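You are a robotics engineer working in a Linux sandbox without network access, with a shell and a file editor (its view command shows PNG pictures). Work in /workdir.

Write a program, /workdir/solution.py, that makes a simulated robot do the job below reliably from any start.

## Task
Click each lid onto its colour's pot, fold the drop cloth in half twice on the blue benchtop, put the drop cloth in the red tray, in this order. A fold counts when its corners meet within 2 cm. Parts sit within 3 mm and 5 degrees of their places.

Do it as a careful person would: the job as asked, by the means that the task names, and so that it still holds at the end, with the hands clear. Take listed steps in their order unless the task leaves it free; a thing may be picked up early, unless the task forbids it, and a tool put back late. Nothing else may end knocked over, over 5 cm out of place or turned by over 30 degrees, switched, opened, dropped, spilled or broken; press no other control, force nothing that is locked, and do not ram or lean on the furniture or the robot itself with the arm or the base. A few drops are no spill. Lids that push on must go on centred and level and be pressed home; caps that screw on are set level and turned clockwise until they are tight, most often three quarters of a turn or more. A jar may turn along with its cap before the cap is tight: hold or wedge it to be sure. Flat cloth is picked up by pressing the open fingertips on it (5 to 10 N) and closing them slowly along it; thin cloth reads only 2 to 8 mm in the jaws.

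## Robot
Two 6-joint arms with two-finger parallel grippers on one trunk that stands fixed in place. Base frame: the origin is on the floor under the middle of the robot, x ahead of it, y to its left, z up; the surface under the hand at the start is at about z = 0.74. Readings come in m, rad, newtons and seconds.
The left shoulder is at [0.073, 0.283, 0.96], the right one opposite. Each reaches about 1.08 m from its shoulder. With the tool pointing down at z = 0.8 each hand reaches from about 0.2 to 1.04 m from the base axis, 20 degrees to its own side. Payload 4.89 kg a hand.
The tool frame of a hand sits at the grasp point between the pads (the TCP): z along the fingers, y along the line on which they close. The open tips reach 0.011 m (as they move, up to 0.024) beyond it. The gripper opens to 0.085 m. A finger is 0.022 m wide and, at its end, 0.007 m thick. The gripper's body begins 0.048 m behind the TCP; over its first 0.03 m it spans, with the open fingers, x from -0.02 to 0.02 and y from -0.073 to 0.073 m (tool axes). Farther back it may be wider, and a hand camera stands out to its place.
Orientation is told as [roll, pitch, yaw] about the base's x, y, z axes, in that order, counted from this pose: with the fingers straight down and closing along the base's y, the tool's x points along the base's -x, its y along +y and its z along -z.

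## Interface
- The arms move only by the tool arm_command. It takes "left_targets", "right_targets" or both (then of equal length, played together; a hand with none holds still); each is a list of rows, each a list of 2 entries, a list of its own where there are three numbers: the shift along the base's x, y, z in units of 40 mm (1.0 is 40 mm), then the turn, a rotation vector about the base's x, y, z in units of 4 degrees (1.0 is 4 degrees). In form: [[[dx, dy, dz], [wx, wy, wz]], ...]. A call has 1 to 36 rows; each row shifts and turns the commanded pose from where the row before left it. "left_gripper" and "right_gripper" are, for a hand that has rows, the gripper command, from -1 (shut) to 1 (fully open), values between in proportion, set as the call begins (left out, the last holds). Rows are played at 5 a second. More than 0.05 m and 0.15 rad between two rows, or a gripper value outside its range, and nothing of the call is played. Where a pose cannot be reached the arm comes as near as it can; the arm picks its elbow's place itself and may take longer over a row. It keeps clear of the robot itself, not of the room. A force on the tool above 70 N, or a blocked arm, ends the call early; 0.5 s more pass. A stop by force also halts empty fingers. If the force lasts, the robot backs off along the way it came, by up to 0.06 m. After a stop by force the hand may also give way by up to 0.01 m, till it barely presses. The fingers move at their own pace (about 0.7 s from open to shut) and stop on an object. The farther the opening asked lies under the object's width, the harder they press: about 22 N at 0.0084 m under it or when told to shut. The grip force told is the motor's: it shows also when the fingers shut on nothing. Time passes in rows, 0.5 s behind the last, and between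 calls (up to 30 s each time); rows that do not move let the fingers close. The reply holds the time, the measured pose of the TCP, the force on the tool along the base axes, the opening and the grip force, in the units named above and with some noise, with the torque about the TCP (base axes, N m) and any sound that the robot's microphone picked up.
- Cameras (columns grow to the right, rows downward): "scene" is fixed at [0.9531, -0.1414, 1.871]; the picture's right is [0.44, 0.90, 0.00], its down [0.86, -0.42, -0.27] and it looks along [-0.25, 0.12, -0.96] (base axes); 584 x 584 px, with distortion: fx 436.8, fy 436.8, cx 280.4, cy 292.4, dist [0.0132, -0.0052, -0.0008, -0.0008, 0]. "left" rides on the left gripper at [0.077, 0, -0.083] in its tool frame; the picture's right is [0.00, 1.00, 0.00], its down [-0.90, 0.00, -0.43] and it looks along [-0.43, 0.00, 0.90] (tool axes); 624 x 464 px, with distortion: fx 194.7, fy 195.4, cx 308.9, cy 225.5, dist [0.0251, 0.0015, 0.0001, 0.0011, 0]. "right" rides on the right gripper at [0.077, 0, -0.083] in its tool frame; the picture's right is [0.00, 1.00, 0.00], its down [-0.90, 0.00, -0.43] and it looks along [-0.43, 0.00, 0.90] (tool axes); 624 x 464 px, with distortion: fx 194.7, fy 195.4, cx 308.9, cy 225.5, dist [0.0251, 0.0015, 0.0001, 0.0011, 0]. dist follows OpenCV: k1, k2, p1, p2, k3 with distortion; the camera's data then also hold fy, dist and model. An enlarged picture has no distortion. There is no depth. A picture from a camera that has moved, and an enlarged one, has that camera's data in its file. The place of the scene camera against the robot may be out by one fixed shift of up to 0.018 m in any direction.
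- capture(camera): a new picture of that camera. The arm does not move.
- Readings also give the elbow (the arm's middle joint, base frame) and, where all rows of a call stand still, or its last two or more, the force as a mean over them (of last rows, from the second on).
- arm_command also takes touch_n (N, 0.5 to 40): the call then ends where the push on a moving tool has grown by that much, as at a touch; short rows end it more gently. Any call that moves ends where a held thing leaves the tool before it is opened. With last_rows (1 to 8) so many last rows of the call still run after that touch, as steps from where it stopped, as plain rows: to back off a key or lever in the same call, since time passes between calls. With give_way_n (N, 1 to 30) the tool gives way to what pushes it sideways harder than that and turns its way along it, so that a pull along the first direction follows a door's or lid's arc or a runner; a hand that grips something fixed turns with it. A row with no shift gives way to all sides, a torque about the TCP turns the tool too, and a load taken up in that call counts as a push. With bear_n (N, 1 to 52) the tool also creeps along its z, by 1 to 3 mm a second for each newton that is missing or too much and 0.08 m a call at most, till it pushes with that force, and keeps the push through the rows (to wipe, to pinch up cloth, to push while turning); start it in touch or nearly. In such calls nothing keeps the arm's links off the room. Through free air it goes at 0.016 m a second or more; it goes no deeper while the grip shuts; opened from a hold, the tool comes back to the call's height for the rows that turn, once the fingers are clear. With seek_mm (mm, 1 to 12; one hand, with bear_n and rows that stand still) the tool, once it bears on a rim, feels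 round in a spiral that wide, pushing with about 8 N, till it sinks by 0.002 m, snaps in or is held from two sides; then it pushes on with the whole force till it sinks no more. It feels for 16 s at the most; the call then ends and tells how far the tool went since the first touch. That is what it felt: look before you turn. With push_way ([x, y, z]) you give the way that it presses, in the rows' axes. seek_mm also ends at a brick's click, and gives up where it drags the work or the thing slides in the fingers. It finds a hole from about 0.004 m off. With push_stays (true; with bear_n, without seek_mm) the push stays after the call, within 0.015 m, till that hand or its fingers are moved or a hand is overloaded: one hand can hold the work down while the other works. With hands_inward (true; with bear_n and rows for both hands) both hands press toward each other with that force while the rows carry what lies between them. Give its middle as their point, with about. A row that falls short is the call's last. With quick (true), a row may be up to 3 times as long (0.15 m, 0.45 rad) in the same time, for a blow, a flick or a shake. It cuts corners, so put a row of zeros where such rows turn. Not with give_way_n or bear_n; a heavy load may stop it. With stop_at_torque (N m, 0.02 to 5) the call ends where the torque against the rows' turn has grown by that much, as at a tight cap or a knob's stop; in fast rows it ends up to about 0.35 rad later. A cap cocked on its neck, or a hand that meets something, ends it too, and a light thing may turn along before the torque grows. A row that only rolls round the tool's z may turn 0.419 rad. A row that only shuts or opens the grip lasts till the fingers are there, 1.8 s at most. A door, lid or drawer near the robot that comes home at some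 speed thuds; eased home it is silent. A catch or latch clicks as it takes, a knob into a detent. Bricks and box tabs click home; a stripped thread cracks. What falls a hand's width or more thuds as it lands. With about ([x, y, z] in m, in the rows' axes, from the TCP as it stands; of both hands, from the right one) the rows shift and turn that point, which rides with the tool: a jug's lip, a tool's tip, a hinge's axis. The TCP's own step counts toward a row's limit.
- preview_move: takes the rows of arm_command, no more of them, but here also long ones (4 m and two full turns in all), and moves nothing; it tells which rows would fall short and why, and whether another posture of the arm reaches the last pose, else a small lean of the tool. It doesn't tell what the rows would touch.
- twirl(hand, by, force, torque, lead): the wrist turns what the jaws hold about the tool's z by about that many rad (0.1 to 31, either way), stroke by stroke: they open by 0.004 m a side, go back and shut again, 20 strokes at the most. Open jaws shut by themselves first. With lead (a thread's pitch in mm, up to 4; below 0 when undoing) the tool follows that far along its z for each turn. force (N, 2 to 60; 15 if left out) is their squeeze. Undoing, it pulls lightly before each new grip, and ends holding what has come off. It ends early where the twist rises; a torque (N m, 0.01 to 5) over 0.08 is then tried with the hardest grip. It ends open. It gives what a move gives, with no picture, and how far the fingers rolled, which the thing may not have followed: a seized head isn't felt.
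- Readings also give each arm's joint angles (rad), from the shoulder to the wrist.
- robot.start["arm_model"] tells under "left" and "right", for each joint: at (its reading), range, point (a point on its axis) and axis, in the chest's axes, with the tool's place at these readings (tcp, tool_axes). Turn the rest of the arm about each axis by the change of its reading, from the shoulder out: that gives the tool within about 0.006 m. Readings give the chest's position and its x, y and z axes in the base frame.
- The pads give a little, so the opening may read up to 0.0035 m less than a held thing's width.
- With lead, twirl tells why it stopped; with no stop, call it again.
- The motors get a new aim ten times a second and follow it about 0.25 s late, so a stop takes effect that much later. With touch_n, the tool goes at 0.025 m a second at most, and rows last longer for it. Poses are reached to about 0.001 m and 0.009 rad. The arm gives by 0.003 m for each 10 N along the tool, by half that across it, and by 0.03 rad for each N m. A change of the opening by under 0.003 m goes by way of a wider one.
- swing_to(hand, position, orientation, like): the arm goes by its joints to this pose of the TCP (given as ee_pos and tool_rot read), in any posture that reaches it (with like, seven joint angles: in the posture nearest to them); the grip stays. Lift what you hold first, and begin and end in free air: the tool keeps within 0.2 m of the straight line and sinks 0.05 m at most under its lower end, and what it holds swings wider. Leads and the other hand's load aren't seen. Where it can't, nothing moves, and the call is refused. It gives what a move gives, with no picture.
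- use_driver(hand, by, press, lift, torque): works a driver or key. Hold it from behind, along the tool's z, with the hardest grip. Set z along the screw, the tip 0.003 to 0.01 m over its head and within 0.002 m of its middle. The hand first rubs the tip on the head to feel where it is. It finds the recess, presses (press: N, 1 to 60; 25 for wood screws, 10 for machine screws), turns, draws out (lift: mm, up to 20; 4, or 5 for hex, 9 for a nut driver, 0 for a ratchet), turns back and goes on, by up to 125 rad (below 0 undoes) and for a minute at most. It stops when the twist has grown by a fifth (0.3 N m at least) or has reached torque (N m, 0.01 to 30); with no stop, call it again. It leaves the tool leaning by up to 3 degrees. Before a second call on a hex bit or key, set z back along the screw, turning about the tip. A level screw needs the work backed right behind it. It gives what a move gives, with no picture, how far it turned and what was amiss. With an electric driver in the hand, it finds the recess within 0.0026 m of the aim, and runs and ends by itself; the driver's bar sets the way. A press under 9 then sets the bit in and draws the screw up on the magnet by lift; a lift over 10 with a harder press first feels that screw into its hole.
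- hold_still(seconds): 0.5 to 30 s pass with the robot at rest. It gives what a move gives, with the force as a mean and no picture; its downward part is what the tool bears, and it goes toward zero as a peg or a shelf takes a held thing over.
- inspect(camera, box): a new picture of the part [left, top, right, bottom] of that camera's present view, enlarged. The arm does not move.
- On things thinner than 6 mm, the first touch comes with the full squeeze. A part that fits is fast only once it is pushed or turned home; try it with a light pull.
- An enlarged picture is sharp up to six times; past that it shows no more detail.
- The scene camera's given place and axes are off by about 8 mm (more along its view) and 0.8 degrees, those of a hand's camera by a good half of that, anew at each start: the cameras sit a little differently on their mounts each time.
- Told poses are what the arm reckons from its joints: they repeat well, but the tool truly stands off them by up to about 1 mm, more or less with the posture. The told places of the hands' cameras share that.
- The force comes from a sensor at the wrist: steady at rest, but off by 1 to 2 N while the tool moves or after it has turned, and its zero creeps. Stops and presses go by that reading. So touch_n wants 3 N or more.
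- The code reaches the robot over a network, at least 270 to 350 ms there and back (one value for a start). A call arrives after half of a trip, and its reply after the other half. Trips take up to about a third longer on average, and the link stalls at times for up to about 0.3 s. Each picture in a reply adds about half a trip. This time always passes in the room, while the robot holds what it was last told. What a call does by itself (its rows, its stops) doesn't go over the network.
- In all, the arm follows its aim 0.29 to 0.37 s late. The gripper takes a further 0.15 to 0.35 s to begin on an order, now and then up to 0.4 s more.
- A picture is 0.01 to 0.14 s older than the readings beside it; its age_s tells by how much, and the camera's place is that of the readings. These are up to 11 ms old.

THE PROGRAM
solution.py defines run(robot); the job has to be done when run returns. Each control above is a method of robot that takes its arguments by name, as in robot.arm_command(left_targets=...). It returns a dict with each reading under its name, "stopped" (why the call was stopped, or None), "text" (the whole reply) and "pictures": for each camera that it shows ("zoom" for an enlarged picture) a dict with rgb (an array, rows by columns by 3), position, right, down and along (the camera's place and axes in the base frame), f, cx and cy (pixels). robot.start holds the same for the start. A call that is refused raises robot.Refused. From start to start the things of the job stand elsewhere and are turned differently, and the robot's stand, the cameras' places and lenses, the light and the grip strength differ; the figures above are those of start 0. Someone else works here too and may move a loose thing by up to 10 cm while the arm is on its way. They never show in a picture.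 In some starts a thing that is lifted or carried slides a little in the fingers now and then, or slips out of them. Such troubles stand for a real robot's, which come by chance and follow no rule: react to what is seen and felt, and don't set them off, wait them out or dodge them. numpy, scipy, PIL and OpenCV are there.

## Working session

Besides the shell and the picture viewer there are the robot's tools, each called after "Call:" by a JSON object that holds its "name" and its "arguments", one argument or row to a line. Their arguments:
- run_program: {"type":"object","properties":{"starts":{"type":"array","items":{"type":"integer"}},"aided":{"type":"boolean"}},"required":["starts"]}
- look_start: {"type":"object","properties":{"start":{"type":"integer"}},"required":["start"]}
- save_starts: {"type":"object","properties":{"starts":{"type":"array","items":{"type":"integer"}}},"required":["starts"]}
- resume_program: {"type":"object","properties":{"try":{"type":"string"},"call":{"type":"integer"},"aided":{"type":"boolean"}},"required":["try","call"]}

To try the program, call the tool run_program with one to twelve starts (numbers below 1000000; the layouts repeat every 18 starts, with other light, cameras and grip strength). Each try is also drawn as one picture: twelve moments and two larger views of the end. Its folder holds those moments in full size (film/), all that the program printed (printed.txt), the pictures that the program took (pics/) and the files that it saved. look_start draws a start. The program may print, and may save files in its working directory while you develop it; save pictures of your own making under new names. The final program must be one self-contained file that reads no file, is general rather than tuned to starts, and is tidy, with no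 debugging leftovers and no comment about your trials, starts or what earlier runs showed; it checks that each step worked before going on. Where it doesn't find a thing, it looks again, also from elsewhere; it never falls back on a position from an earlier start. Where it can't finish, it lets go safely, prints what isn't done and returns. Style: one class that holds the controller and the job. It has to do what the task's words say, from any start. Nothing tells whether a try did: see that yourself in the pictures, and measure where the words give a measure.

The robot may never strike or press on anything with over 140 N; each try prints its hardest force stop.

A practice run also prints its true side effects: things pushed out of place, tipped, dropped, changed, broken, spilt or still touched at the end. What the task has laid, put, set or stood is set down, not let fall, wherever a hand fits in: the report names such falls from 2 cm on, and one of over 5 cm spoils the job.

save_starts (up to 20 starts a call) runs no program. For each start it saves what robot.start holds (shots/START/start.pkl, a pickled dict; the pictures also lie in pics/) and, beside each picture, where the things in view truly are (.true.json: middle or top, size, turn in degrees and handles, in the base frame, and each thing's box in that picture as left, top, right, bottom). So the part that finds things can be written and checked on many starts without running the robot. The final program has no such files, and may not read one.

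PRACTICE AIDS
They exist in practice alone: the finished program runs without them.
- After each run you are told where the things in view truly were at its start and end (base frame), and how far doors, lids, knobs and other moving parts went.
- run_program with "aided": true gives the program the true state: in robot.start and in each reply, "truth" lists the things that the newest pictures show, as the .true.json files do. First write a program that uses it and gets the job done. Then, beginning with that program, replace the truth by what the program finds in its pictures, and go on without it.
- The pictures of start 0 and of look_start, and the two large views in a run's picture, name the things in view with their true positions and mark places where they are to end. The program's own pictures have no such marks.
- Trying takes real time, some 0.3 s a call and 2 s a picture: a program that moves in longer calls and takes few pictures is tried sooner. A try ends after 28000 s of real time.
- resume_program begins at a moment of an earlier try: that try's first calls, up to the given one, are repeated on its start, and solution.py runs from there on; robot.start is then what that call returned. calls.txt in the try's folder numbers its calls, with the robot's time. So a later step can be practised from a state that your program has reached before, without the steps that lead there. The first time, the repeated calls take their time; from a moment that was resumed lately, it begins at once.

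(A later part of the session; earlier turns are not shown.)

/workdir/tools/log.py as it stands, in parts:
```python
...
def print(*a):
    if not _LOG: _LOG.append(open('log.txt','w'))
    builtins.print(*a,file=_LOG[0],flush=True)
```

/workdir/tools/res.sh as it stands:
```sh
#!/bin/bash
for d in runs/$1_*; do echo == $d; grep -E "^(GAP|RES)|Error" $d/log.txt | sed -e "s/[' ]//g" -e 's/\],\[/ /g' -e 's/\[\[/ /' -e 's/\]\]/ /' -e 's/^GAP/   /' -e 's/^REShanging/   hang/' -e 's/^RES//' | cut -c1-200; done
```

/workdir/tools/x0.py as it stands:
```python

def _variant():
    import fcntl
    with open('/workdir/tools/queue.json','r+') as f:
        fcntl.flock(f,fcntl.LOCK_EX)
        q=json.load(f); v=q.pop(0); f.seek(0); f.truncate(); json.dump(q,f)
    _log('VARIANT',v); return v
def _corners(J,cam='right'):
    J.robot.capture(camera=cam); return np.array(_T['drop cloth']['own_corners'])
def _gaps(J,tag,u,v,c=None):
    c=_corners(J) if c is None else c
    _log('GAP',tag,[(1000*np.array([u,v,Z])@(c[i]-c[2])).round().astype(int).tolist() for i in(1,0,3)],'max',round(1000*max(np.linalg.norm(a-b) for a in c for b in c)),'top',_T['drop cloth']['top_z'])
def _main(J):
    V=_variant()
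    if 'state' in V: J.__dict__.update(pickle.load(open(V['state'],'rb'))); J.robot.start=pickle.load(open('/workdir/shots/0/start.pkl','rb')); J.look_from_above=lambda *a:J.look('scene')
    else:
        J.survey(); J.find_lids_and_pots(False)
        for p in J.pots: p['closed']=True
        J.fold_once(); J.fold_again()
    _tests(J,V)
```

```bash
cd /workdir && tools/res.sh 024 | grep -v "^reach"; grep -h "RES reach" runs/024*/log.txt | sort | uniq -c
```

```text
== runs/024_start1
   before -4,2,1 9,-3,10 10,1,11 max17top0.759
{in:0.05,op:0.058,tilt:4.3,f:10,st: 0.043,1.2,0.0075 0.028,3.5,0.015 }MISSED0.0031[[-62,-89,-84 -56,-16,13 -49,4,31 -49,6,35]]
   laid -3,-2,1 9,-15,5 8,-12,9 max18top0.758
{in:0.05,op:0.058,tilt:4.3,f:10,st: 0.028,3.5,0.015 }held0.0091[[-56,-23,0 -54,-24,1 -44,-26,12 -42,-18,28]]
   hang -60,-22,-1 -55,-24,1 -45,-25,12 -44,-18,27 
   laid -2,-2,1 10,-1,6 9,3,9 max14top0.758
   slidto9 -1,-3,1 10,-2,6 9,2,9 max14top0.757
{in:0.04,op:0.048,tilt:5,f:10,st: 0.034,2,0.007 0.02,5,0.014 }held0.0068[[-51,-27,-5 -50,-29,-4 -51,-3,32 -51,11,33]]
   hang -51,-28,-6 -49,-29,-5 -51,-3,32 -51,10,33 
   laid -4,-2,1 7,1,11 2,7,15 max18top0.764
{in:0.05,op:0.058,tilt:4.3,f:15,st: 0.043,1.2,0.0075 0.028,3.5,0.015 }held0.0065[[-45,-33,5 -49,-36,9 -56,3,41 -59,8,40]]
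   hang -44,-34,4 -47,-37,8 -54,8,41 -58,12,38 
   laid -4,-1,0 1,9,9 -3,20,23 max31top0.769
over0.02 -17,-276,9 -23,-285,-2 -19,-284,-2 -16,-266,20 
== runs/024_start19
   before -4,3,2 5,-4,12 6,1,12 max15top0.761
{in:0.04,op:0.048,tilt:5,f:10,st: 0.034,2,0.007 0.02,5,0.014 }held0.0032[[-58,-13,1 -62,-13,4 -56,7,19 -55,9,26]]
   hang -57,-14,-1 -60,-13,2 -54,9,19 -53,11,25 
   laid -5,0,1 5,-11,3 5,-9,8 max15top0.76
{in:0.05,op:0.058,tilt:4.3,f:10,st: 0.043,1.2,0.0075 0.028,3.5,0.015 }MISSED0.0032[[-65,-89,-84 -58,-11,7 -49,1,25 -42,5,33]]
   laid -5,-1,1 5,-18,0 9,-16,5 max21top0.763
{in:0.05,op:0.058,tilt:4.3,f:10,st: 0.028,3.5,0.015 }held0.007[[-51,-28,-2 -51,-29,0 -43,-29,19 -36,-25,27]]
   hang -51,-28,-2 -51,-28,0 -43,-29,19 -35,-24,26 
   laid 10,2,2 10,3,10 12,5,18 max22top0.775
{in:0.04,op:0.048,tilt:6,f:10,st: None,0,0.018 }held0.0045[[-44,-36,11 -41,-20,15 -49,-15,27 -52,2,34]]
   hang -36,-39,10 -39,-21,12 -48,-16,26 -52,-1,32 
   laid -3,27,5 -4,24,13 -6,29,21 max36top0.763
over0.015 -19,-251,9 -17,-247,1 -18,-274,-1 -21,-246,23 
== runs/024_start2
   before -8,3,0 -7,-15,6 -2,-7,12 max19top0.764
{in:0.05,op:0.058,tilt:4.3,f:15,st: 0.043,1.2,0.0075 0.028,3.5,0.015 }MISSED0.0032[[-55,-94,-84 -62,-91,-83 -29,-44,16 -44,-31,5]]
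   laid -8,3,0 -2,-31,0 -5,-26,1 max34top0.763
{in:0.04,op:0.048,tilt:5,f:10,st: 0.034,2,0.007 0.02,5,0.014 }MISSED0.0028[[-60,-71,-84 -67,-69,-84 -46,-41,13 -45,-38,10]]
   laid -8,2,0 -6,-48,0 -7,-45,5 max50top0.757
{in:0.04,op:0.048,tilt:6,f:10,st: None,0,0.018 }MISSED0.0028[[-60,-63,-84 -67,-61,-84 -53,-17,25 -61,-17,26]]
   laid -8,2,0 -5,-55,0 -9,-39,1 max57top0.764
{in:0.05,op:0.058,tilt:4.3,f:10,st: 0.043,1.2,0.0075 0.028,3.5,0.015 }MISSED0.0036[[-59,-56,-84 -66,-53,-84 -42,-39,28 -45,-37,20]]
   laid -7,2,0 -4,-62,0 -2,-59,3 max64top0.771
over0.025 -25,-388,-2 -25,-325,0 -18,-327,1 -24,-386,2 
== runs/024_start37
   before -3,1,1 5,-4,9 7,1,11 max14top0.759
{in:0.04,op:0.048,tilt:6,f:10,st: None,0,0.018 }held0.0067[[-44,-28,0 -47,-29,14 -57,-12,42 -56,2,44]]
   hang -44,-27,-1 -47,-28,13 -56,-11,42 -55,5,45 
   laid -2,-1,1 6,1,10 4,7,12 max15top0.764
   slidto8 -2,-1,2 8,1,8 7,8,12 max16top0.757
{in:0.05,op:0.058,tilt:4.3,f:15,st: 0.043,1.2,0.0075 0.028,3.5,0.015 }held0.0064[[-34,-28,-1 -36,-32,15 -43,-16,38 -44,0,45]]
   hang -33,-29,-1 -34,-32,16 -43,-16,38 -44,1,44 
   laid -4,-2,0 3,4,13 1,9,14 max18top0.762
   slidto9 -3,-2,1 5,4,10 3,9,13 max17top0.757
{in:0.05,op:0.058,tilt:4.3,f:10,st: 0.043,1.2,0.0075 0.028,3.5,0.015 }held0.0072[[-44,-29,5 -42,-32,14 -45,12,39 -49,18,35]]
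   hang -44,-29,5 -41,-32,15 -40,19,36 -44,27,32 
   laid -5,-2,0 0,4,16 -5,10,17 max21top0.765
{in:0.05,op:0.058,tilt:4.3,f:10,st: 0.028,3.5,0.015 }held0.0049[[-53,-25,27 -52,-25,35 -27,29,30 -22,43,17]]
   hang -53,-24,25 -53,-23,33 -19,29,26 -9,42,11 
   laid -4,-2,0 -3,6,16 72,97,15 max126top0.772
over0.035 -30,-268,-18 -18,-275,-29 -17,-274,-27 17,-168,17 
== runs/024_start6
   before -6,2,1 -3,1,9 0,4,11 max12top0.76
{in:0.05,op:0.058,tilt:4.3,f:10,st: 0.028,3.5,0.015 }held0.0063[[-44,-28,-2 -50,-29,6 -57,-26,19 -63,3,42]]
   hang -43,-28,-3 -50,-30,5 -57,-26,18 -63,5,41 
   laid 0,0,3 0,6,17 -2,11,17 max20top0.765
   slidto10 -5,0,1 0,5,6 -1,10,9 max13top0.756
{in:0.05,op:0.058,tilt:4.3,f:10,st: 0.043,1.2,0.0075 0.028,3.5,0.015 }held0.0063[[-40,-27,-2 -45,-33,7 -60,7,39 -59,17,36]]
   hang -41,-27,-3 -46,-32,5 -58,11,38 -60,16,35 
   laid -9,-1,0 -10,5,10 -11,10,13 max20top0.767
{in:0.05,op:0.058,tilt:4.3,f:15,st: 0.043,1.2,0.0075 0.028,3.5,0.015 }held0.0063[[-52,-35,-7 -57,-35,-6 -74,-9,25 -73,16,25]]
   hang -52,-35,-6 -56,-36,-6 -74,-7,24 -53,48,21 
   laid -7,12,-8 -13,8,6 -17,27,4 max32top0.778
   slidto6 -8,16,2 -7,7,18 -11,18,12 max24top0.773
{in:0.04,op:0.048,tilt:6,f:10,st: None,0,0.018 }MISSED0.0037[[-52,-110,-71 -24,-42,3 -56,-34,14 -64,-23,12]]
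   laid -2,1,0 -14,14,2 -15,20,5 max26top0.763
over0.03 -39,-248,-13 -25,-262,-16 -22,-263,-15 -41,-242,-11 
== runs/024_start9
   before -4,1,2 0,-2,10 6,1,13 max15top0.76
{in:0.05,op:0.058,tilt:4.3,f:10,st: 0.043,1.2,0.0075 0.028,3.5,0.015 }MISSED0.0036[[-63,-91,-84 -59,-11,9 -58,6,23 -54,6,34]]
   laid -4,0,2 -1,-12,3 1,-14,7 max16top0.76
{in:0.04,op:0.048,tilt:5,f:10,st: 0.034,2,0.007 0.02,5,0.014 }MISSED0.0088[[-60,-92,-84 -62,-93,-81 -51,-29,25 -55,-17,22]]
   laid -5,0,2 -3,-21,1 -1,-20,3 max21top0.757
{in:0.05,op:0.058,tilt:4.3,f:15,st: 0.043,1.2,0.0075 0.028,3.5,0.015 }MISSED0.0065[[-57,-93,-84 -45,-22,-6 -45,-25,-6 -38,-30,3]]
   laid 4,-3,1 12,-24,0 6,-24,0 max27top0.763
{in:0.05,op:0.058,tilt:4.3,f:10,st: 0.028,3.5,0.015 }MISSED0.0056[[-60,-93,-84 -42,-28,5 -34,-34,1 -34,-37,32]]
   laid 5,-4,1 24,-21,0 8,-24,0 max32top0.767
over0.025 0,-374,1 -19,-357,0 -23,-352,-1 -15,-376,0 
      6 RES reach 105 -90 False
      6 RES reach 105 90 False
      2 RES reach 70 -90 False
      4 RES reach 70 -90 True
      2 RES reach 70 90 False
      4 RES reach 70 90 True
      6 RES reach 90 -90 False
      6 RES reach 90 90 False
```

```bash
cd /workdir && python3 - <<'E'
import json
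A={'al':.074,'in':.045,'op':.055,'tilt':5,'f':10}; B=dict(A,al=.05); C=dict(A,al=.072,f=14,tilt=4); D=dict(A,st=[[.028,3,.008]]); E=dict(A,**{'in':.036,'op':.044,'tilt':6})
json.dump([{'tests':t} for t in ([A,C,E,B],[B,A,D,C],[C,E,A,B],[D,A,C,B],[E,D,B,A],[A,B,E,D])],open('/workdir/tools/queue.json','w'))
E
./mk tools/dev.py tools/x0.py tools/x2.py
```

```text
862 solution.py
```

Call:
{"name": "run_program", "arguments": {
  "starts": [1,2,6,9,19,37],
  "aided": true
}}

```text
start 1: the program ran to its end; ended at 266 s after 137 calls; force stops 0; side effects: none; picture: runs/025_start1/film.png
truly, at the start (base frame, m): red pot lid middle [0.741, 0.264, 0.746], turned 4.0 degrees; orange pot lid middle [0.611, 0.209, 0.746], turned -29.0 degrees; yellow pot lid middle [0.692, 0.331, 0.746], turned -31.0 degrees; green pot lid middle [0.667, 0.42, 0.746], turned -95.0 degrees; blue pot lid middle [0.74, 0.511, 0.746], turned -67.0 degrees; purple pot lid middle [0.765, 0.349, 0.746], turned -170.0 degrees; pink pot lid middle [0.822, 0.455, 0.746], turned 171.0 degrees; black pot lid middle [0.596, 0.325, 0.746], turned -121.0 degrees; drop cloth middle [0.79, -0.09, 0.741], its own corners [[0.638, 0.107, 0.741], [0.643, -0.29, 0.741], [0.94, -0.283, 0.741], [0.935, 0.105, 0.741]], 100% lying open; blue benchtop top [0.935, -0.05, 0.74], turned 0.0 degrees; cloth tray top [0.901, -0.447, 0.744], turned -88.0 degrees; paint pot set middle [0.865, 0.285, 0.758], turned -90.0 degrees; red tray middle [0.901, -0.447, 0.755], turned -88.0 degrees
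truly, at the end (base frame, m): red pot lid middle [0.741, 0.264, 0.746], turned 4.0 degrees; orange pot lid middle [0.611, 0.209, 0.746], turned -29.0 degrees; yellow pot lid middle [0.692, 0.331, 0.746], turned -31.0 degrees; green pot lid middle [0.667, 0.42, 0.746], turned -95.0 degrees; blue pot lid middle [0.74, 0.511, 0.746], turned -67.0 degrees; purple pot lid middle [0.765, 0.349, 0.746], turned -170.0 degrees; pink pot lid middle [0.822, 0.455, 0.746], turned 171.0 degrees; black pot lid middle [0.596, 0.325, 0.746], turned -121.0 degrees; drop cloth middle [0.72, -0.169, 0.745], its own corners [[0.671, -0.274, 0.759], [0.661, -0.267, 0.746], [0.661, -0.268, 0.741], [0.669, -0.268, 0.763]], 26% lying open; blue benchtop top [0.935, -0.05, 0.74], turned 0.0 degrees; cloth tray top [0.901, -0.447, 0.744], turned -88.0 degrees; red tray middle [0.901, -0.447, 0.755], turned -88.0 degrees

start 2: the program ran to its end; ended at 304 s after 148 calls; force stops 0; side effects: none; picture: runs/025_start2/film.png
truly, at the start (base frame, m): red pot lid middle [0.639, 0.242, 0.746], turned -157.0 degrees; orange pot lid middle [0.628, 0.095, 0.746], turned -38.0 degrees; yellow pot lid middle [0.73, 0.422, 0.746], turned 99.0 degrees; green pot lid middle [0.717, 0.207, 0.746], turned -4.0 degrees; blue pot lid middle [0.673, 0.307, 0.746], turned 178.0 degrees; purple pot lid middle [0.757, 0.108, 0.746], turned 43.0 degrees; pink pot lid middle [0.751, 0.289, 0.746], turned -94.0 degrees; black pot lid middle [0.608, 0.177, 0.746], turned 8.0 degrees; drop cloth middle [0.8, -0.178, 0.741], its own corners [[0.637, 0.01, 0.741], [0.665, -0.386, 0.741], [0.961, -0.362, 0.741], [0.934, 0.024, 0.741]], 100% lying open; blue benchtop top [0.935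, -0.15, 0.74], turned 0.0 degrees; cloth tray top [0.89, -0.566, 0.744], turned -109.0 degrees; paint pot set middle [0.865, 0.185, 0.758], turned -90.0 degrees
truly, at the end (base frame, m): red pot lid middle [0.639, 0.242, 0.746], turned -157.0 degrees; orange pot lid middle [0.628, 0.095, 0.746], turned -38.0 degrees; yellow pot lid middle [0.73, 0.422, 0.746], turned 99.0 degrees; green pot lid middle [0.717, 0.207, 0.746], turned -4.0 degrees; blue pot lid middle [0.673, 0.307, 0.746], turned 178.0 degrees; purple pot lid middle [0.757, 0.108, 0.746], turned 43.0 degrees; pink pot lid middle [0.751, 0.289, 0.746], turned -94.0 degrees; black pot lid middle [0.608, 0.177, 0.746], turned 8.0 degrees; drop cloth middle [0.709, -0.246, 0.744], its own corners [[0.647, -0.344, 0.752], [0.657, -0.359, 0.746], [0.658, -0.355, 0.741], [0.754, -0.248, 0.746]], 26% lying open; blue benchtop top [0.935, -0.15, 0.74], turned 0.0 degrees; cloth tray top [0.89, -0.566, 0.744], turned -109.0 degrees; red tray middle [0.89, -0.566, 0.755], turned -109.0 degrees

start 6: the program ran to its end; ended at 294 s after 145 calls; force stops 0; side effects: none; picture: runs/025_start6/film.png
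truly, at the start (base frame, m): red pot lid middle [0.958, 0.501, 0.746], turned -121.0 degrees; orange pot lid middle [0.794, 0.367, 0.746], turned 89.0 degrees; yellow pot lid middle [0.735, 0.36, 0.746], turned 92.0 degrees; green pot lid middle [0.788, 0.285, 0.746], turned -145.0 degrees; blue pot lid middle [0.789, 0.167, 0.746], turned 76.0 degrees; purple pot lid middle [0.708, 0.227, 0.746], turned -22.0 degrees; pink pot lid middle [0.785, 0.428, 0.746], turned -6.0 degrees; black pot lid middle [0.662, 0.347, 0.746], turned 48.0 degrees; drop cloth middle [0.903, -0.096, 0.741], its own corners [[0.735, 0.087, 0.741], [0.773, -0.308, 0.741], [1.069, -0.276, 0.741], [1.031, 0.11, 0.741]], 100% lying open; blue benchtop top [0.985, -0.05, 0.74], turned 0.0 degrees; cloth tray top [0.873, -0.472, 0.744], turned -88.0 degrees; paint pot set middle [0.915, 0.285, 0.758], turned -90.0 degrees
truly, at the end (base frame, m): red pot lid middle [0.958, 0.501, 0.746], turned -121.0 degrees; orange pot lid middle [0.794, 0.367, 0.746], turned 89.0 degrees; yellow pot lid middle [0.735, 0.36, 0.746], turned 92.0 degrees; green pot lid middle [0.788, 0.285, 0.746], turned -145.0 degrees; blue pot lid middle [0.789, 0.167, 0.746], turned 76.0 degrees; purple pot lid middle [0.708, 0.227, 0.746], turned -22.0 degrees; pink pot lid middle [0.785, 0.428, 0.746], turned -6.0 degrees; black pot lid middle [0.662, 0.347, 0.746], turned 48.0 degrees; drop cloth middle [0.779, -0.187, 0.749], its own corners [[0.71, -0.269, 0.744], [0.731, -0.252, 0.741], [0.79, -0.25, 0.741], [0.701, -0.263, 0.756]], 24% lying open; blue benchtop top [0.985, -0.05, 0.74], turned 0.0 degrees; cloth tray top [0.873, -0.472, 0.744], turned -88.0 degrees; red tray middle [0.873, -0.472, 0.755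], turned -88.0 degrees

start 9: the program ran to its end; ended at 253 s after 131 calls; force stops 0; side effects: none; picture: runs/025_start9/film.png
truly, at the start (base frame, m): red pot lid middle [0.739, 0.282, 0.746], turned 44.0 degrees; orange pot lid middle [0.662, 0.086, 0.746], turned -109.0 degrees; yellow pot lid middle [0.607, 0.192, 0.746], turned 15.0 degrees; green pot lid middle [0.834, 0.391, 0.746], turned 146.0 degrees; blue pot lid middle [0.638, 0.279, 0.746], turned -44.0 degrees; purple pot lid middle [0.764, 0.169, 0.746], turned 1.0 degrees; pink pot lid middle [0.751, 0.443, 0.746], turned 40.0 degrees; black pot lid middle [0.751, 0.08, 0.746], turned -91.0 degrees; drop cloth middle [0.82, -0.191, 0.741], its own corners [[0.651, -0.009, 0.741], [0.692, -0.404, 0.741], [0.987, -0.37, 0.741], [0.947, 0.016, 0.741]], 100% lying open; blue benchtop top [0.935, -0.15, 0.74], turned 0.0 degrees; cloth tray top [0.876, -0.541, 0.744], turned -86.0 degrees; paint pot set middle [0.865, 0.185, 0.758], turned -90.0 degrees
truly, at the end (base frame, m): red pot lid middle [0.739, 0.282, 0.746], turned 44.0 degrees; orange pot lid middle [0.662, 0.086, 0.746], turned -109.0 degrees; yellow pot lid middle [0.607, 0.192, 0.746], turned 15.0 degrees; green pot lid middle [0.834, 0.391, 0.746], turned 146.0 degrees; blue pot lid middle [0.638, 0.279, 0.746], turned -44.0 degrees; purple pot lid middle [0.764, 0.169, 0.746], turned 1.0 degrees; pink pot lid middle [0.751, 0.443, 0.746], turned 40.0 degrees; black pot lid middle [0.751, 0.08, 0.746], turned -91.0 degrees; drop cloth middle [0.713, -0.302, 0.744], its own corners [[0.645, -0.418, 0.742], [0.634, -0.363, 0.742], [0.639, -0.365, 0.741], [0.64, -0.415, 0.745]], 28% lying open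; blue benchtop top [0.935, -0.15, 0.74], turned 0.0 degrees; cloth tray top [0.876, -0.541, 0.744], turned -86.0 degrees; red tray middle [0.876, -0.541, 0.755], turned -86.0 degrees

start 19: the program ran to its end; ended at 262 s after 132 calls; force stops 0; side effects: none; picture: runs/025_start19/film.png
truly, at the start (base frame, m): red pot lid middle [0.741, 0.264, 0.746], turned 4.0 degrees; orange pot lid middle [0.611, 0.209, 0.746], turned -29.0 degrees; yellow pot lid middle [0.692, 0.331, 0.746], turned -31.0 degrees; green pot lid middle [0.667, 0.42, 0.746], turned -95.0 degrees; blue pot lid middle [0.74, 0.511, 0.746], turned -67.0 degrees; purple pot lid middle [0.765, 0.349, 0.746], turned -170.0 degrees; pink pot lid middle [0.822, 0.455, 0.746], turned 171.0 degrees; black pot lid middle [0.596, 0.325, 0.746], turned -121.0 degrees; drop cloth middle [0.79, -0.09, 0.741], its own corners [[0.638, 0.107, 0.741], [0.643, -0.29, 0.741], [0.94, -0.283, 0.741], [0.935, 0.105, 0.741]], 100% lying open; blue benchtop top [0.935, -0.05, 0.74], turned 0.0 degrees; cloth tray top [0.901, -0.447, 0.744], turned -88.0 degrees; paint pot set middle [0.865, 0.285, 0.758], turned -90.0 degrees
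truly, at the end (base frame, m): red pot lid middle [0.741, 0.264, 0.746], turned 4.0 degrees; orange pot lid middle [0.611, 0.209, 0.746], turned -29.0 degrees; yellow pot lid middle [0.692, 0.331, 0.746], turned -31.0 degrees; green pot lid middle [0.667, 0.42, 0.746], turned -95.0 degrees; blue pot lid middle [0.74, 0.511, 0.746], turned -67.0 degrees; purple pot lid middle [0.765, 0.349, 0.746], turned -170.0 degrees; pink pot lid middle [0.822, 0.455, 0.746], turned 171.0 degrees; black pot lid middle [0.596, 0.325, 0.746], turned -121.0 degrees; drop cloth middle [0.694, -0.201, 0.746], its own corners [[0.651, -0.294, 0.76], [0.665, -0.281, 0.749], [0.63, -0.302, 0.741], [0.65, -0.295, 0.767]], 26% lying open; blue benchtop top [0.935, -0.05, 0.74], turned 0.0 degrees; cloth tray top [0.901, -0.447, 0.744], turned -88.0 degrees; red tray middle [0.901, -0.447, 0.755], turned -88.0 degrees

start 37: the program ran to its end; ended at 284 s after 142 calls; force stops 0; side effects: none; picture: runs/025_start37/film.png
truly, at the start (base frame, m): red pot lid middle [0.741, 0.264, 0.746], turned 4.0 degrees; orange pot lid middle [0.611, 0.209, 0.746], turned -29.0 degrees; yellow pot lid middle [0.692, 0.331, 0.746], turned -31.0 degrees; green pot lid middle [0.667, 0.42, 0.746], turned -95.0 degrees; blue pot lid middle [0.74, 0.511, 0.746], turned -67.0 degrees; purple pot lid middle [0.765, 0.349, 0.746], turned -170.0 degrees; pink pot lid middle [0.822, 0.455, 0.746], turned 171.0 degrees; black pot lid middle [0.596, 0.325, 0.746], turned -121.0 degrees; drop cloth middle [0.79, -0.09, 0.741], its own corners [[0.638, 0.107, 0.741], [0.643, -0.29, 0.741], [0.94, -0.283, 0.741], [0.935, 0.105, 0.741]], 100% lying open; blue benchtop top [0.935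, -0.05, 0.74], turned 0.0 degrees; cloth tray top [0.901, -0.447, 0.744], turned -88.0 degrees; paint pot set middle [0.865, 0.285, 0.758], turned -90.0 degrees
truly, at the end (base frame, m): red pot lid middle [0.741, 0.264, 0.746], turned 4.0 degrees; orange pot lid middle [0.611, 0.209, 0.746], turned -29.0 degrees; yellow pot lid middle [0.692, 0.331, 0.746], turned -31.0 degrees; green pot lid middle [0.667, 0.42, 0.746], turned -95.0 degrees; blue pot lid middle [0.74, 0.511, 0.746], turned -67.0 degrees; purple pot lid middle [0.765, 0.349, 0.746], turned -170.0 degrees; pink pot lid middle [0.822, 0.455, 0.746], turned 171.0 degrees; black pot lid middle [0.596, 0.325, 0.746], turned -121.0 degrees; drop cloth middle [0.724, -0.168, 0.745], its own corners [[0.661, -0.264, 0.751], [0.716, -0.228, 0.743], [0.67, -0.274, 0.741], [0.657, -0.259, 0.759]], 26% lying open; blue benchtop top [0.935, -0.05, 0.74], turned 0.0 degrees; cloth tray top [0.901, -0.447, 0.744], turned -88.0 degrees; red tray middle [0.901, -0.447, 0.755], turned -88.0 degrees
```

```bash
cd /workdir && tools/res.sh 025 | grep -v "   hang"
```

```text
== runs/025_start1
   before -4,2,1 10,-8,8 11,-2,11 max19top0.762
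{al:0.074,in:0.045,op:0.055,tilt:5,f:10}MISSED0.0031 -73,-97,-84 -66,-17,14 -68,1,28 -65,12,27 
   laid -1,1,2 8,-9,7 8,-5,9 max14top0.761
   slidto12 -1,0,1 10,-10,7 10,-5,10 max16top0.759
{al:0.072,in:0.045,op:0.055,tilt:4,f:14}held0.012 -34,-50,-14 -35,-48,-7 -56,-27,33 -56,-22,33 
   laid 0,11,14 -14,11,20 -17,13,30 max37top0.787
   slidto9 4,8,13 -7,8,22 -8,9,28 max30top0.781
{al:0.074,in:0.036,op:0.044,tilt:6,f:10}MISSED0.0029 -89,-88,-81 -91,-86,-75 -64,-53,0 -65,-46,1 
   laid -5,2,1 -3,-5,16 -2,-2,19 max19top0.768
{al:0.05,in:0.045,op:0.055,tilt:5,f:10}MISSED0.0031 -56,-109,-80 -24,-34,10 -41,-14,34 -43,9,36 
   laid 0,1,5 10,-6,18 8,0,22 max23top0.764
== runs/025_start19
   before -3,2,1 9,-7,11 8,-2,11 max18top0.762
{al:0.074,in:0.036,op:0.044,tilt:6,f:10}MISSED0.0032 -71,-96,-84 -9,-27,-51 -65,-13,27 -63,17,29 
   laid 60,34,1 10,-9,1 9,-7,12 max69top0.761
   slidto13 61,31,1 11,-10,1 11,-8,12 max69top0.76
{al:0.074,in:0.045,op:0.055,tilt:5,f:10,st: 0.028,3,0.008 }MISSED0.0064[[-89,-83,-83 -28,-25,-24 -63,-13,22 -54,-8,34]]
   laid 60,18,2 20,-22,9 22,-22,14 max63top0.761
{al:0.05,in:0.045,op:0.055,tilt:5,f:10}MISSED0.0048 -55,-87,-84 6,-6,-18 -23,-7,4 -20,-15,11 
   laid 46,4,2 26,-13,1 26,-15,6 max46top0.764
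{al:0.074,in:0.045,op:0.055,tilt:5,f:10}held0.0067 -67,-27,8 -28,-2,8 -48,-19,25 -48,-12,33 
   laid 35,20,8 21,8,19 20,7,26 max42top0.775
== runs/025_start2
   before -6,2,1 -9,-2,6 -4,2,13 max14top0.76
{al:0.072,in:0.045,op:0.055,tilt:4,f:14}held0.0068 -45,-40,-10 -51,-40,-6 -59,-46,10 -79,0,35 
   laid -6,0,1 -3,2,8 -3,7,9 max12top0.759
   slidto9 -6,1,1 -3,3,8 -2,8,9 max12top0.759
{al:0.074,in:0.036,op:0.044,tilt:6,f:10}held0.0072 -52,-36,-12 -58,-38,-9 -76,6,30 -71,29,25 
   laid -7,0,0 -6,8,5 -8,14,10 max19top0.757
   slidto9 -8,-1,0 -5,8,5 -7,16,10 max20top0.758
{al:0.074,in:0.045,op:0.055,tilt:5,f:10}held0.008 -45,-41,-6 -48,-43,-2 -70,15,31 -52,47,7 
   laid -8,-1,0 -15,14,8 97,107,5 max151top0.764
   slidto9 -7,0,0 -13,15,5 102,107,5 max153top0.762
{al:0.05,in:0.045,op:0.055,tilt:5,f:10}MISSED0.004 -36,-8,20 -30,-18,31 -27,31,33 37,-4,-66 
   laid -1,-4,5 -11,11,11 92,111,5 max147top0.762
== runs/025_start37
   before -3,2,1 4,-2,10 6,1,11 max13top0.759
{al:0.074,in:0.045,op:0.055,tilt:5,f:10}held0.0072 -38,-42,-13 -44,-43,-3 -60,-25,23 -68,-3,30 
   laid -4,1,0 -4,10,12 -6,13,12 max19top0.763
   slidto9 -4,0,1 -2,9,7 -3,12,9 max15top0.758
{al:0.05,in:0.045,op:0.055,tilt:5,f:10}held0.0067 -19,-30,1 -20,-29,8 -52,-5,29 -54,3,31 
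   laid -2,1,2 -9,11,16 -11,15,16 max25top0.764
   slidto9 -3,0,1 -5,10,9 -7,14,11 max19top0.758
{al:0.074,in:0.036,op:0.044,tilt:6,f:10}MISSED0.0032 -76,-97,-84 -16,-28,-47 -69,-24,18 -74,-17,19 
   laid 58,38,1 4,5,2 1,7,9 max70top0.761
{al:0.074,in:0.045,op:0.055,tilt:5,f:10,st: 0.028,3,0.008 }held0.0055[[-27,-53,-20 -19,1,-9 -72,-19,25 -77,5,30]]
   laid 47,45,2 -9,10,10 -13,15,18 max69top0.768
== runs/025_start6
   before -5,3,1 -2,1,11 0,6,14 max15top0.759
{al:0.05,in:0.045,op:0.055,tilt:5,f:10}held0.0059 -36,-15,1 -32,-25,15 -38,-13,32 -39,14,44 
   laid -3,-3,9 9,0,27 3,7,38 max39top0.781
   slidto-9 -4,2,-1 -4,14,11 -8,18,10 max22top0.761
{al:0.074,in:0.045,op:0.055,tilt:5,f:10}MISSED0.0033 -74,-104,-84 -31,-51,-16 -73,-28,17 -81,-16,17 
   laid 23,6,3 -2,11,19 -3,16,28 max37top0.769
   slidto9 25,6,3 0,11,20 -1,16,27 max37top0.768
{al:0.074,in:0.045,op:0.055,tilt:5,f:10,st: 0.028,3,0.008 }held0.0041[[-39,-39,-12 -36,-21,-3 -75,17,18 -35,52,0]]
   laid 2,2,2 -2,8,22 -9,16,25 max31top0.766
{al:0.072,in:0.045,op:0.055,tilt:4,f:14}held0.0041 -43,-48,-12 -41,-42,-1 -71,32,23 -12,33,-42 
   laid -59,-3,0 -80,-21,3 -89,-15,15 max91top0.772
== runs/025_start9
   before -5,2,1 -1,-15,6 3,-13,10 max19top0.759
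{al:0.074,in:0.045,op:0.055,tilt:5,f:10,st: 0.028,3,0.008 }MISSED0.0065[[-72,-87,-84 -77,-86,-83 -65,-25,14 -60,-25,24]]
   laid -5,3,1 3,-32,1 2,-29,3 max36top0.758
{al:0.074,in:0.045,op:0.055,tilt:5,f:10}MISSED0.006 -73,-75,-84 -78,-73,-83 -60,-33,-7 -61,-33,13 
   laid -5,2,1 4,-41,0 3,-40,2 max44top0.758
   slidto12 -5,2,0 6,-43,0 6,-40,3 max46top0.758
{al:0.072,in:0.045,op:0.055,tilt:4,f:14}MISSED0.0071 -72,-67,-84 -76,-65,-83 -54,-32,0 -57,-28,18 
   laid -5,2,1 8,-46,0 6,-43,2 max49top0.757
{al:0.05,in:0.045,op:0.055,tilt:5,f:10}MISSED0.0053 -49,-62,-84 -53,-61,-83 -31,-21,5 -30,-25,13 
   laid -5,2,1 7,-53,1 2,-50,4 max56top0.758
```

```bash
cd /workdir && cat > tools/f2.py <<'E'
import re,glob,sys,numpy as np
for d in sorted(sum((glob.glob(f'runs/{r}_*') for r in sys.argv[1:]),[])):
    L=open(d+'/log.txt').read()
    if '=> fold_again' not in L: continue
    a=L.index('=> fold_once'); b=L.index('=> fold_again'); C=[np.array(eval(x)) for x in re.findall(r'CLOTH (\[\[.*\]\])',L[a:b])]; c1=np.array(eval(re.findall(r'CLOTH (\[\[.*\]\])',L[:a])[-1]))
    M=re.findall(r' ([lr]) n(\d+) (\[.*?\]) F.*op ([\d.]+)',L[a:b]); k=[i for i,m in enumerate(M) if m[1]=='1'][-1]; end=1000*np.array(eval(M[k][2])); p=[m for m in M if m[1]=='4'][-1]; pin=1000*np.array(eval(p[2]))
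    f=lambda x:str(np.round(x).astype(int).tolist()).replace(' ','').ljust(12)
    print(d[5:].ljust(13),M[k][0],p[3],'f1',f(c1[0]-c1[3]),f(c1[1]-c1[2]),'pinch',f((pin-c1[3])[:2]),'slide',f((C[-1][2]-c1[2])[:2]),'end',f((end-C[-1][2])[:2]),'gaps',f(C[-1][0]-C[-1][1]),f(C[-1][3]-C[-1][2]),len(C))
E
python3 tools/f2.py 021 022 023 024 025; grep -h "preview" runs/024_start{2,1}/log.txt | tail -12 | cut -c1-200
```

```text
021_start205  l 0.0048 f1 [1,-4,3]     [-2,3,3]     pinch [57,-13]     slide [-1,14]      end [58,42]      gaps [3,-4,7]     [1,2,10]     3
021_start208  l 0.0052 f1 [1,-2,3]     [-2,3,3]     pinch [59,-11]     slide [0,14]       end [57,46]      gaps [4,-5,9]     [-1,4,12]    3
021_start211  l 0.0053 f1 [-2,-5,3]    [1,1,4]      pinch [59,-16]     slide [-1,16]      end [60,32]      gaps [-1,-1,6]    [1,4,12]     3
021_start216  r 0.0052 f1 [1,-3,3]     [-4,4,1]     pinch [58,-11]     slide [0,18]       end [56,34]      gaps [4,-9,7]     [-1,-1,11]   3
021_start220  r 0.0070 f1 [-27,25,-1]  [-16,10,1]   pinch [40,21]      slide [-5,19]      end [48,30]      gaps [-1,-4,14]   [-12,22,10]  3
022_start1    r 0.0057 f1 [1,-5,3]     [0,1,4]      pinch [56,-15]     slide [-1,14]      end [61,34]      gaps [8,-2,7]     [7,2,11]     3
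022_start2    r 0.0052 f1 [3,-2,3]     [-6,4,1]     pinch [59,-11]     slide [0,17]       end [54,30]      gaps [3,-14,6]    [-6,-4,10]   3
022_start228  r 0.0056 f1 [-6,-4,0]    [3,-1,4]     pinch [53,-15]     slide [-1,17]      end [60,28]      gaps [2,-2,6]     [4,1,14]     4
022_start6    r 0.0048 f1 [-2,-5,3]    [1,1,4]      pinch [59,-14]     slide [-1,17]      end [60,34]      gaps [0,-1,6]     [1,4,12]     3
022_start9    r 0.0053 f1 [0,-3,3]     [-1,2,4]     pinch [59,-12]     slide [-1,15]      end [60,29]      gaps [3,-5,8]     [3,0,13]     3
023_start1    r 0.0052 f1 [1,-4,3]     [-1,2,3]     pinch [57,-13]     slide [0,17]       end [63,35]      gaps [8,-4,8]     [7,2,12]     3
023_start19   r 0.0051 f1 [1,-6,4]     [-1,3,3]     pinch [56,-14]     slide [0,14]       end [62,36]      gaps [10,-8,10]   [7,1,12]     3
023_start2    r 0.0056 f1 [0,-3,2]     [-3,1,2]     pinch [58,-12]     slide [-1,16]      end [56,30]      gaps [-2,-3,4]    [-3,2,10]    3
023_start37   r 0.0061 f1 [1,-4,3]     [3,2,4]      pinch [56,-13]     slide [0,18]       end [61,33]      gaps [6,-4,6]     [6,2,12]     3
023_start6    r 0.0048 f1 [3,-3,4]     [-2,4,3]     pinch [59,-11]     slide [0,15]       end [69,36]      gaps [23,-17,7]   [16,-6,10]   3
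023_start9    r 0.0053 f1 [-2,-3,2]    [1,0,4]      pinch [59,-12]     slide [0,15]       end [60,29]      gaps [2,-4,8]     [2,1,11]     3
024_start1    r 0.0057 f1 [1,-3,3]     [-1,1,3]     pinch [56,-14]     slide [0,13]       end [62,35]      gaps [13,-5,9]    [10,1,11]    3
024_start19   r 0.0051 f1 [1,-4,4]     [0,2,4]      pinch [57,-12]     slide [-1,13]      end [62,35]      gaps [9,-7,10]    [6,1,12]     3
024_start2    r 0.0044 f1 [0,-3,3]     [-5,3,1]     pinch [58,-14]     slide [0,15]       end [53,30]      gaps [1,-18,6]    [-2,-7,12]   3
024_start37   r 0.0052 f1 [1,-5,3]     [2,1,4]      pinch [56,-15]     slide [0,14]       end [62,33]      gaps [8,-5,8]     [7,1,11]     3
024_start6    r 0.0048 f1 [-1,-3,3]    [0,2,4]      pinch [58,-12]     slide [-1,19]      end [58,35]      gaps [3,-1,8]     [0,4,11]     3
024_start9    r 0.0053 f1 [-3,-3,1]    [1,0,4]      pinch [58,-10]     slide [-2,18]      end [61,29]      gaps [4,-3,8]     [6,1,13]     3
025_start1    r 0.0057 f1 [3,-4,3]     [-1,2,3]     pinch [55,-13]     slide [0,16]       end [63,35]      gaps [14,-10,7]   [11,-2,11]   3
025_start19   r 0.0058 f1 [3,-3,3]     [2,2,3]      pinch [55,-11]     slide [0,18]       end [62,34]      gaps [12,-9,10]   [8,-2,11]    3
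025_start2    r 0.0052 f1 [1,-3,3]     [-3,2,2]     pinch [58,-14]     slide [-1,14]      end [54,29]      gaps [-3,-4,5]    [-4,2,13]    3
025_start37   r 0.0052 f1 [1,-4,3]     [3,1,4]      pinch [57,-13]     slide [0,17]       end [62,33]      gaps [7,-4,9]     [6,1,11]     3
025_start6    r 0.0048 f1 [0,-4,3]     [0,3,3]      pinch [59,-13]     slide [0,16]       end [58,35]      gaps [3,-2,10]    [0,6,14]     3
025_start9    r 0.0053 f1 [0,-3,3]     [-1,2,4]     pinch [59,-13]     slide [0,14]       end [61,28]      gaps [4,-17,5]    [3,-13,10]   3
137 preview right hand would fall short: row 1 (row 1: joint 4 at its end (1 is at the shoulder); short by 0.012 m and 0.1
138 preview right hand would fall short: row 1 (row 1: joint 4 at its end (1 is at the shoulder); short by 0.024 m and 0.4
139 preview right hand would fall short: row 1 (row 1: joint 4 at its end (1 is at the shoulder); short by 0.037 m and 0.5
140 preview right hand would fall short: row 1 (row 1: joint 4 at its end (1 is at the shoulder); short by 0.033 m and 0.5
141 preview right hand would fall short: row 1 (row 1: joint 4 at its end (1 is at the shoulder); short by 0.047 m and 0.8
5 preview every row is in reach
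8 preview every row is in reach
11 preview every row is in reach
151 preview right hand would fall short: row 1 (row 1: joint 4 at its end (1 is at the shoulder); short by 0.018 m and 0.3
152 preview right hand would fall short: row 1 (row 1: joint 4 at its end (1 is at the shoulder); short by 0.033 m and 0.5
153 preview right hand would fall short: row 1 (row 1: joint 4 at its end (1 is at the shoulder); short by 0.029 m and 0.5
154 preview right hand would fall short: row 1 (row 1: joint 4 at its end (1 is at the shoulder); short by 0.046 m and 0.8
```

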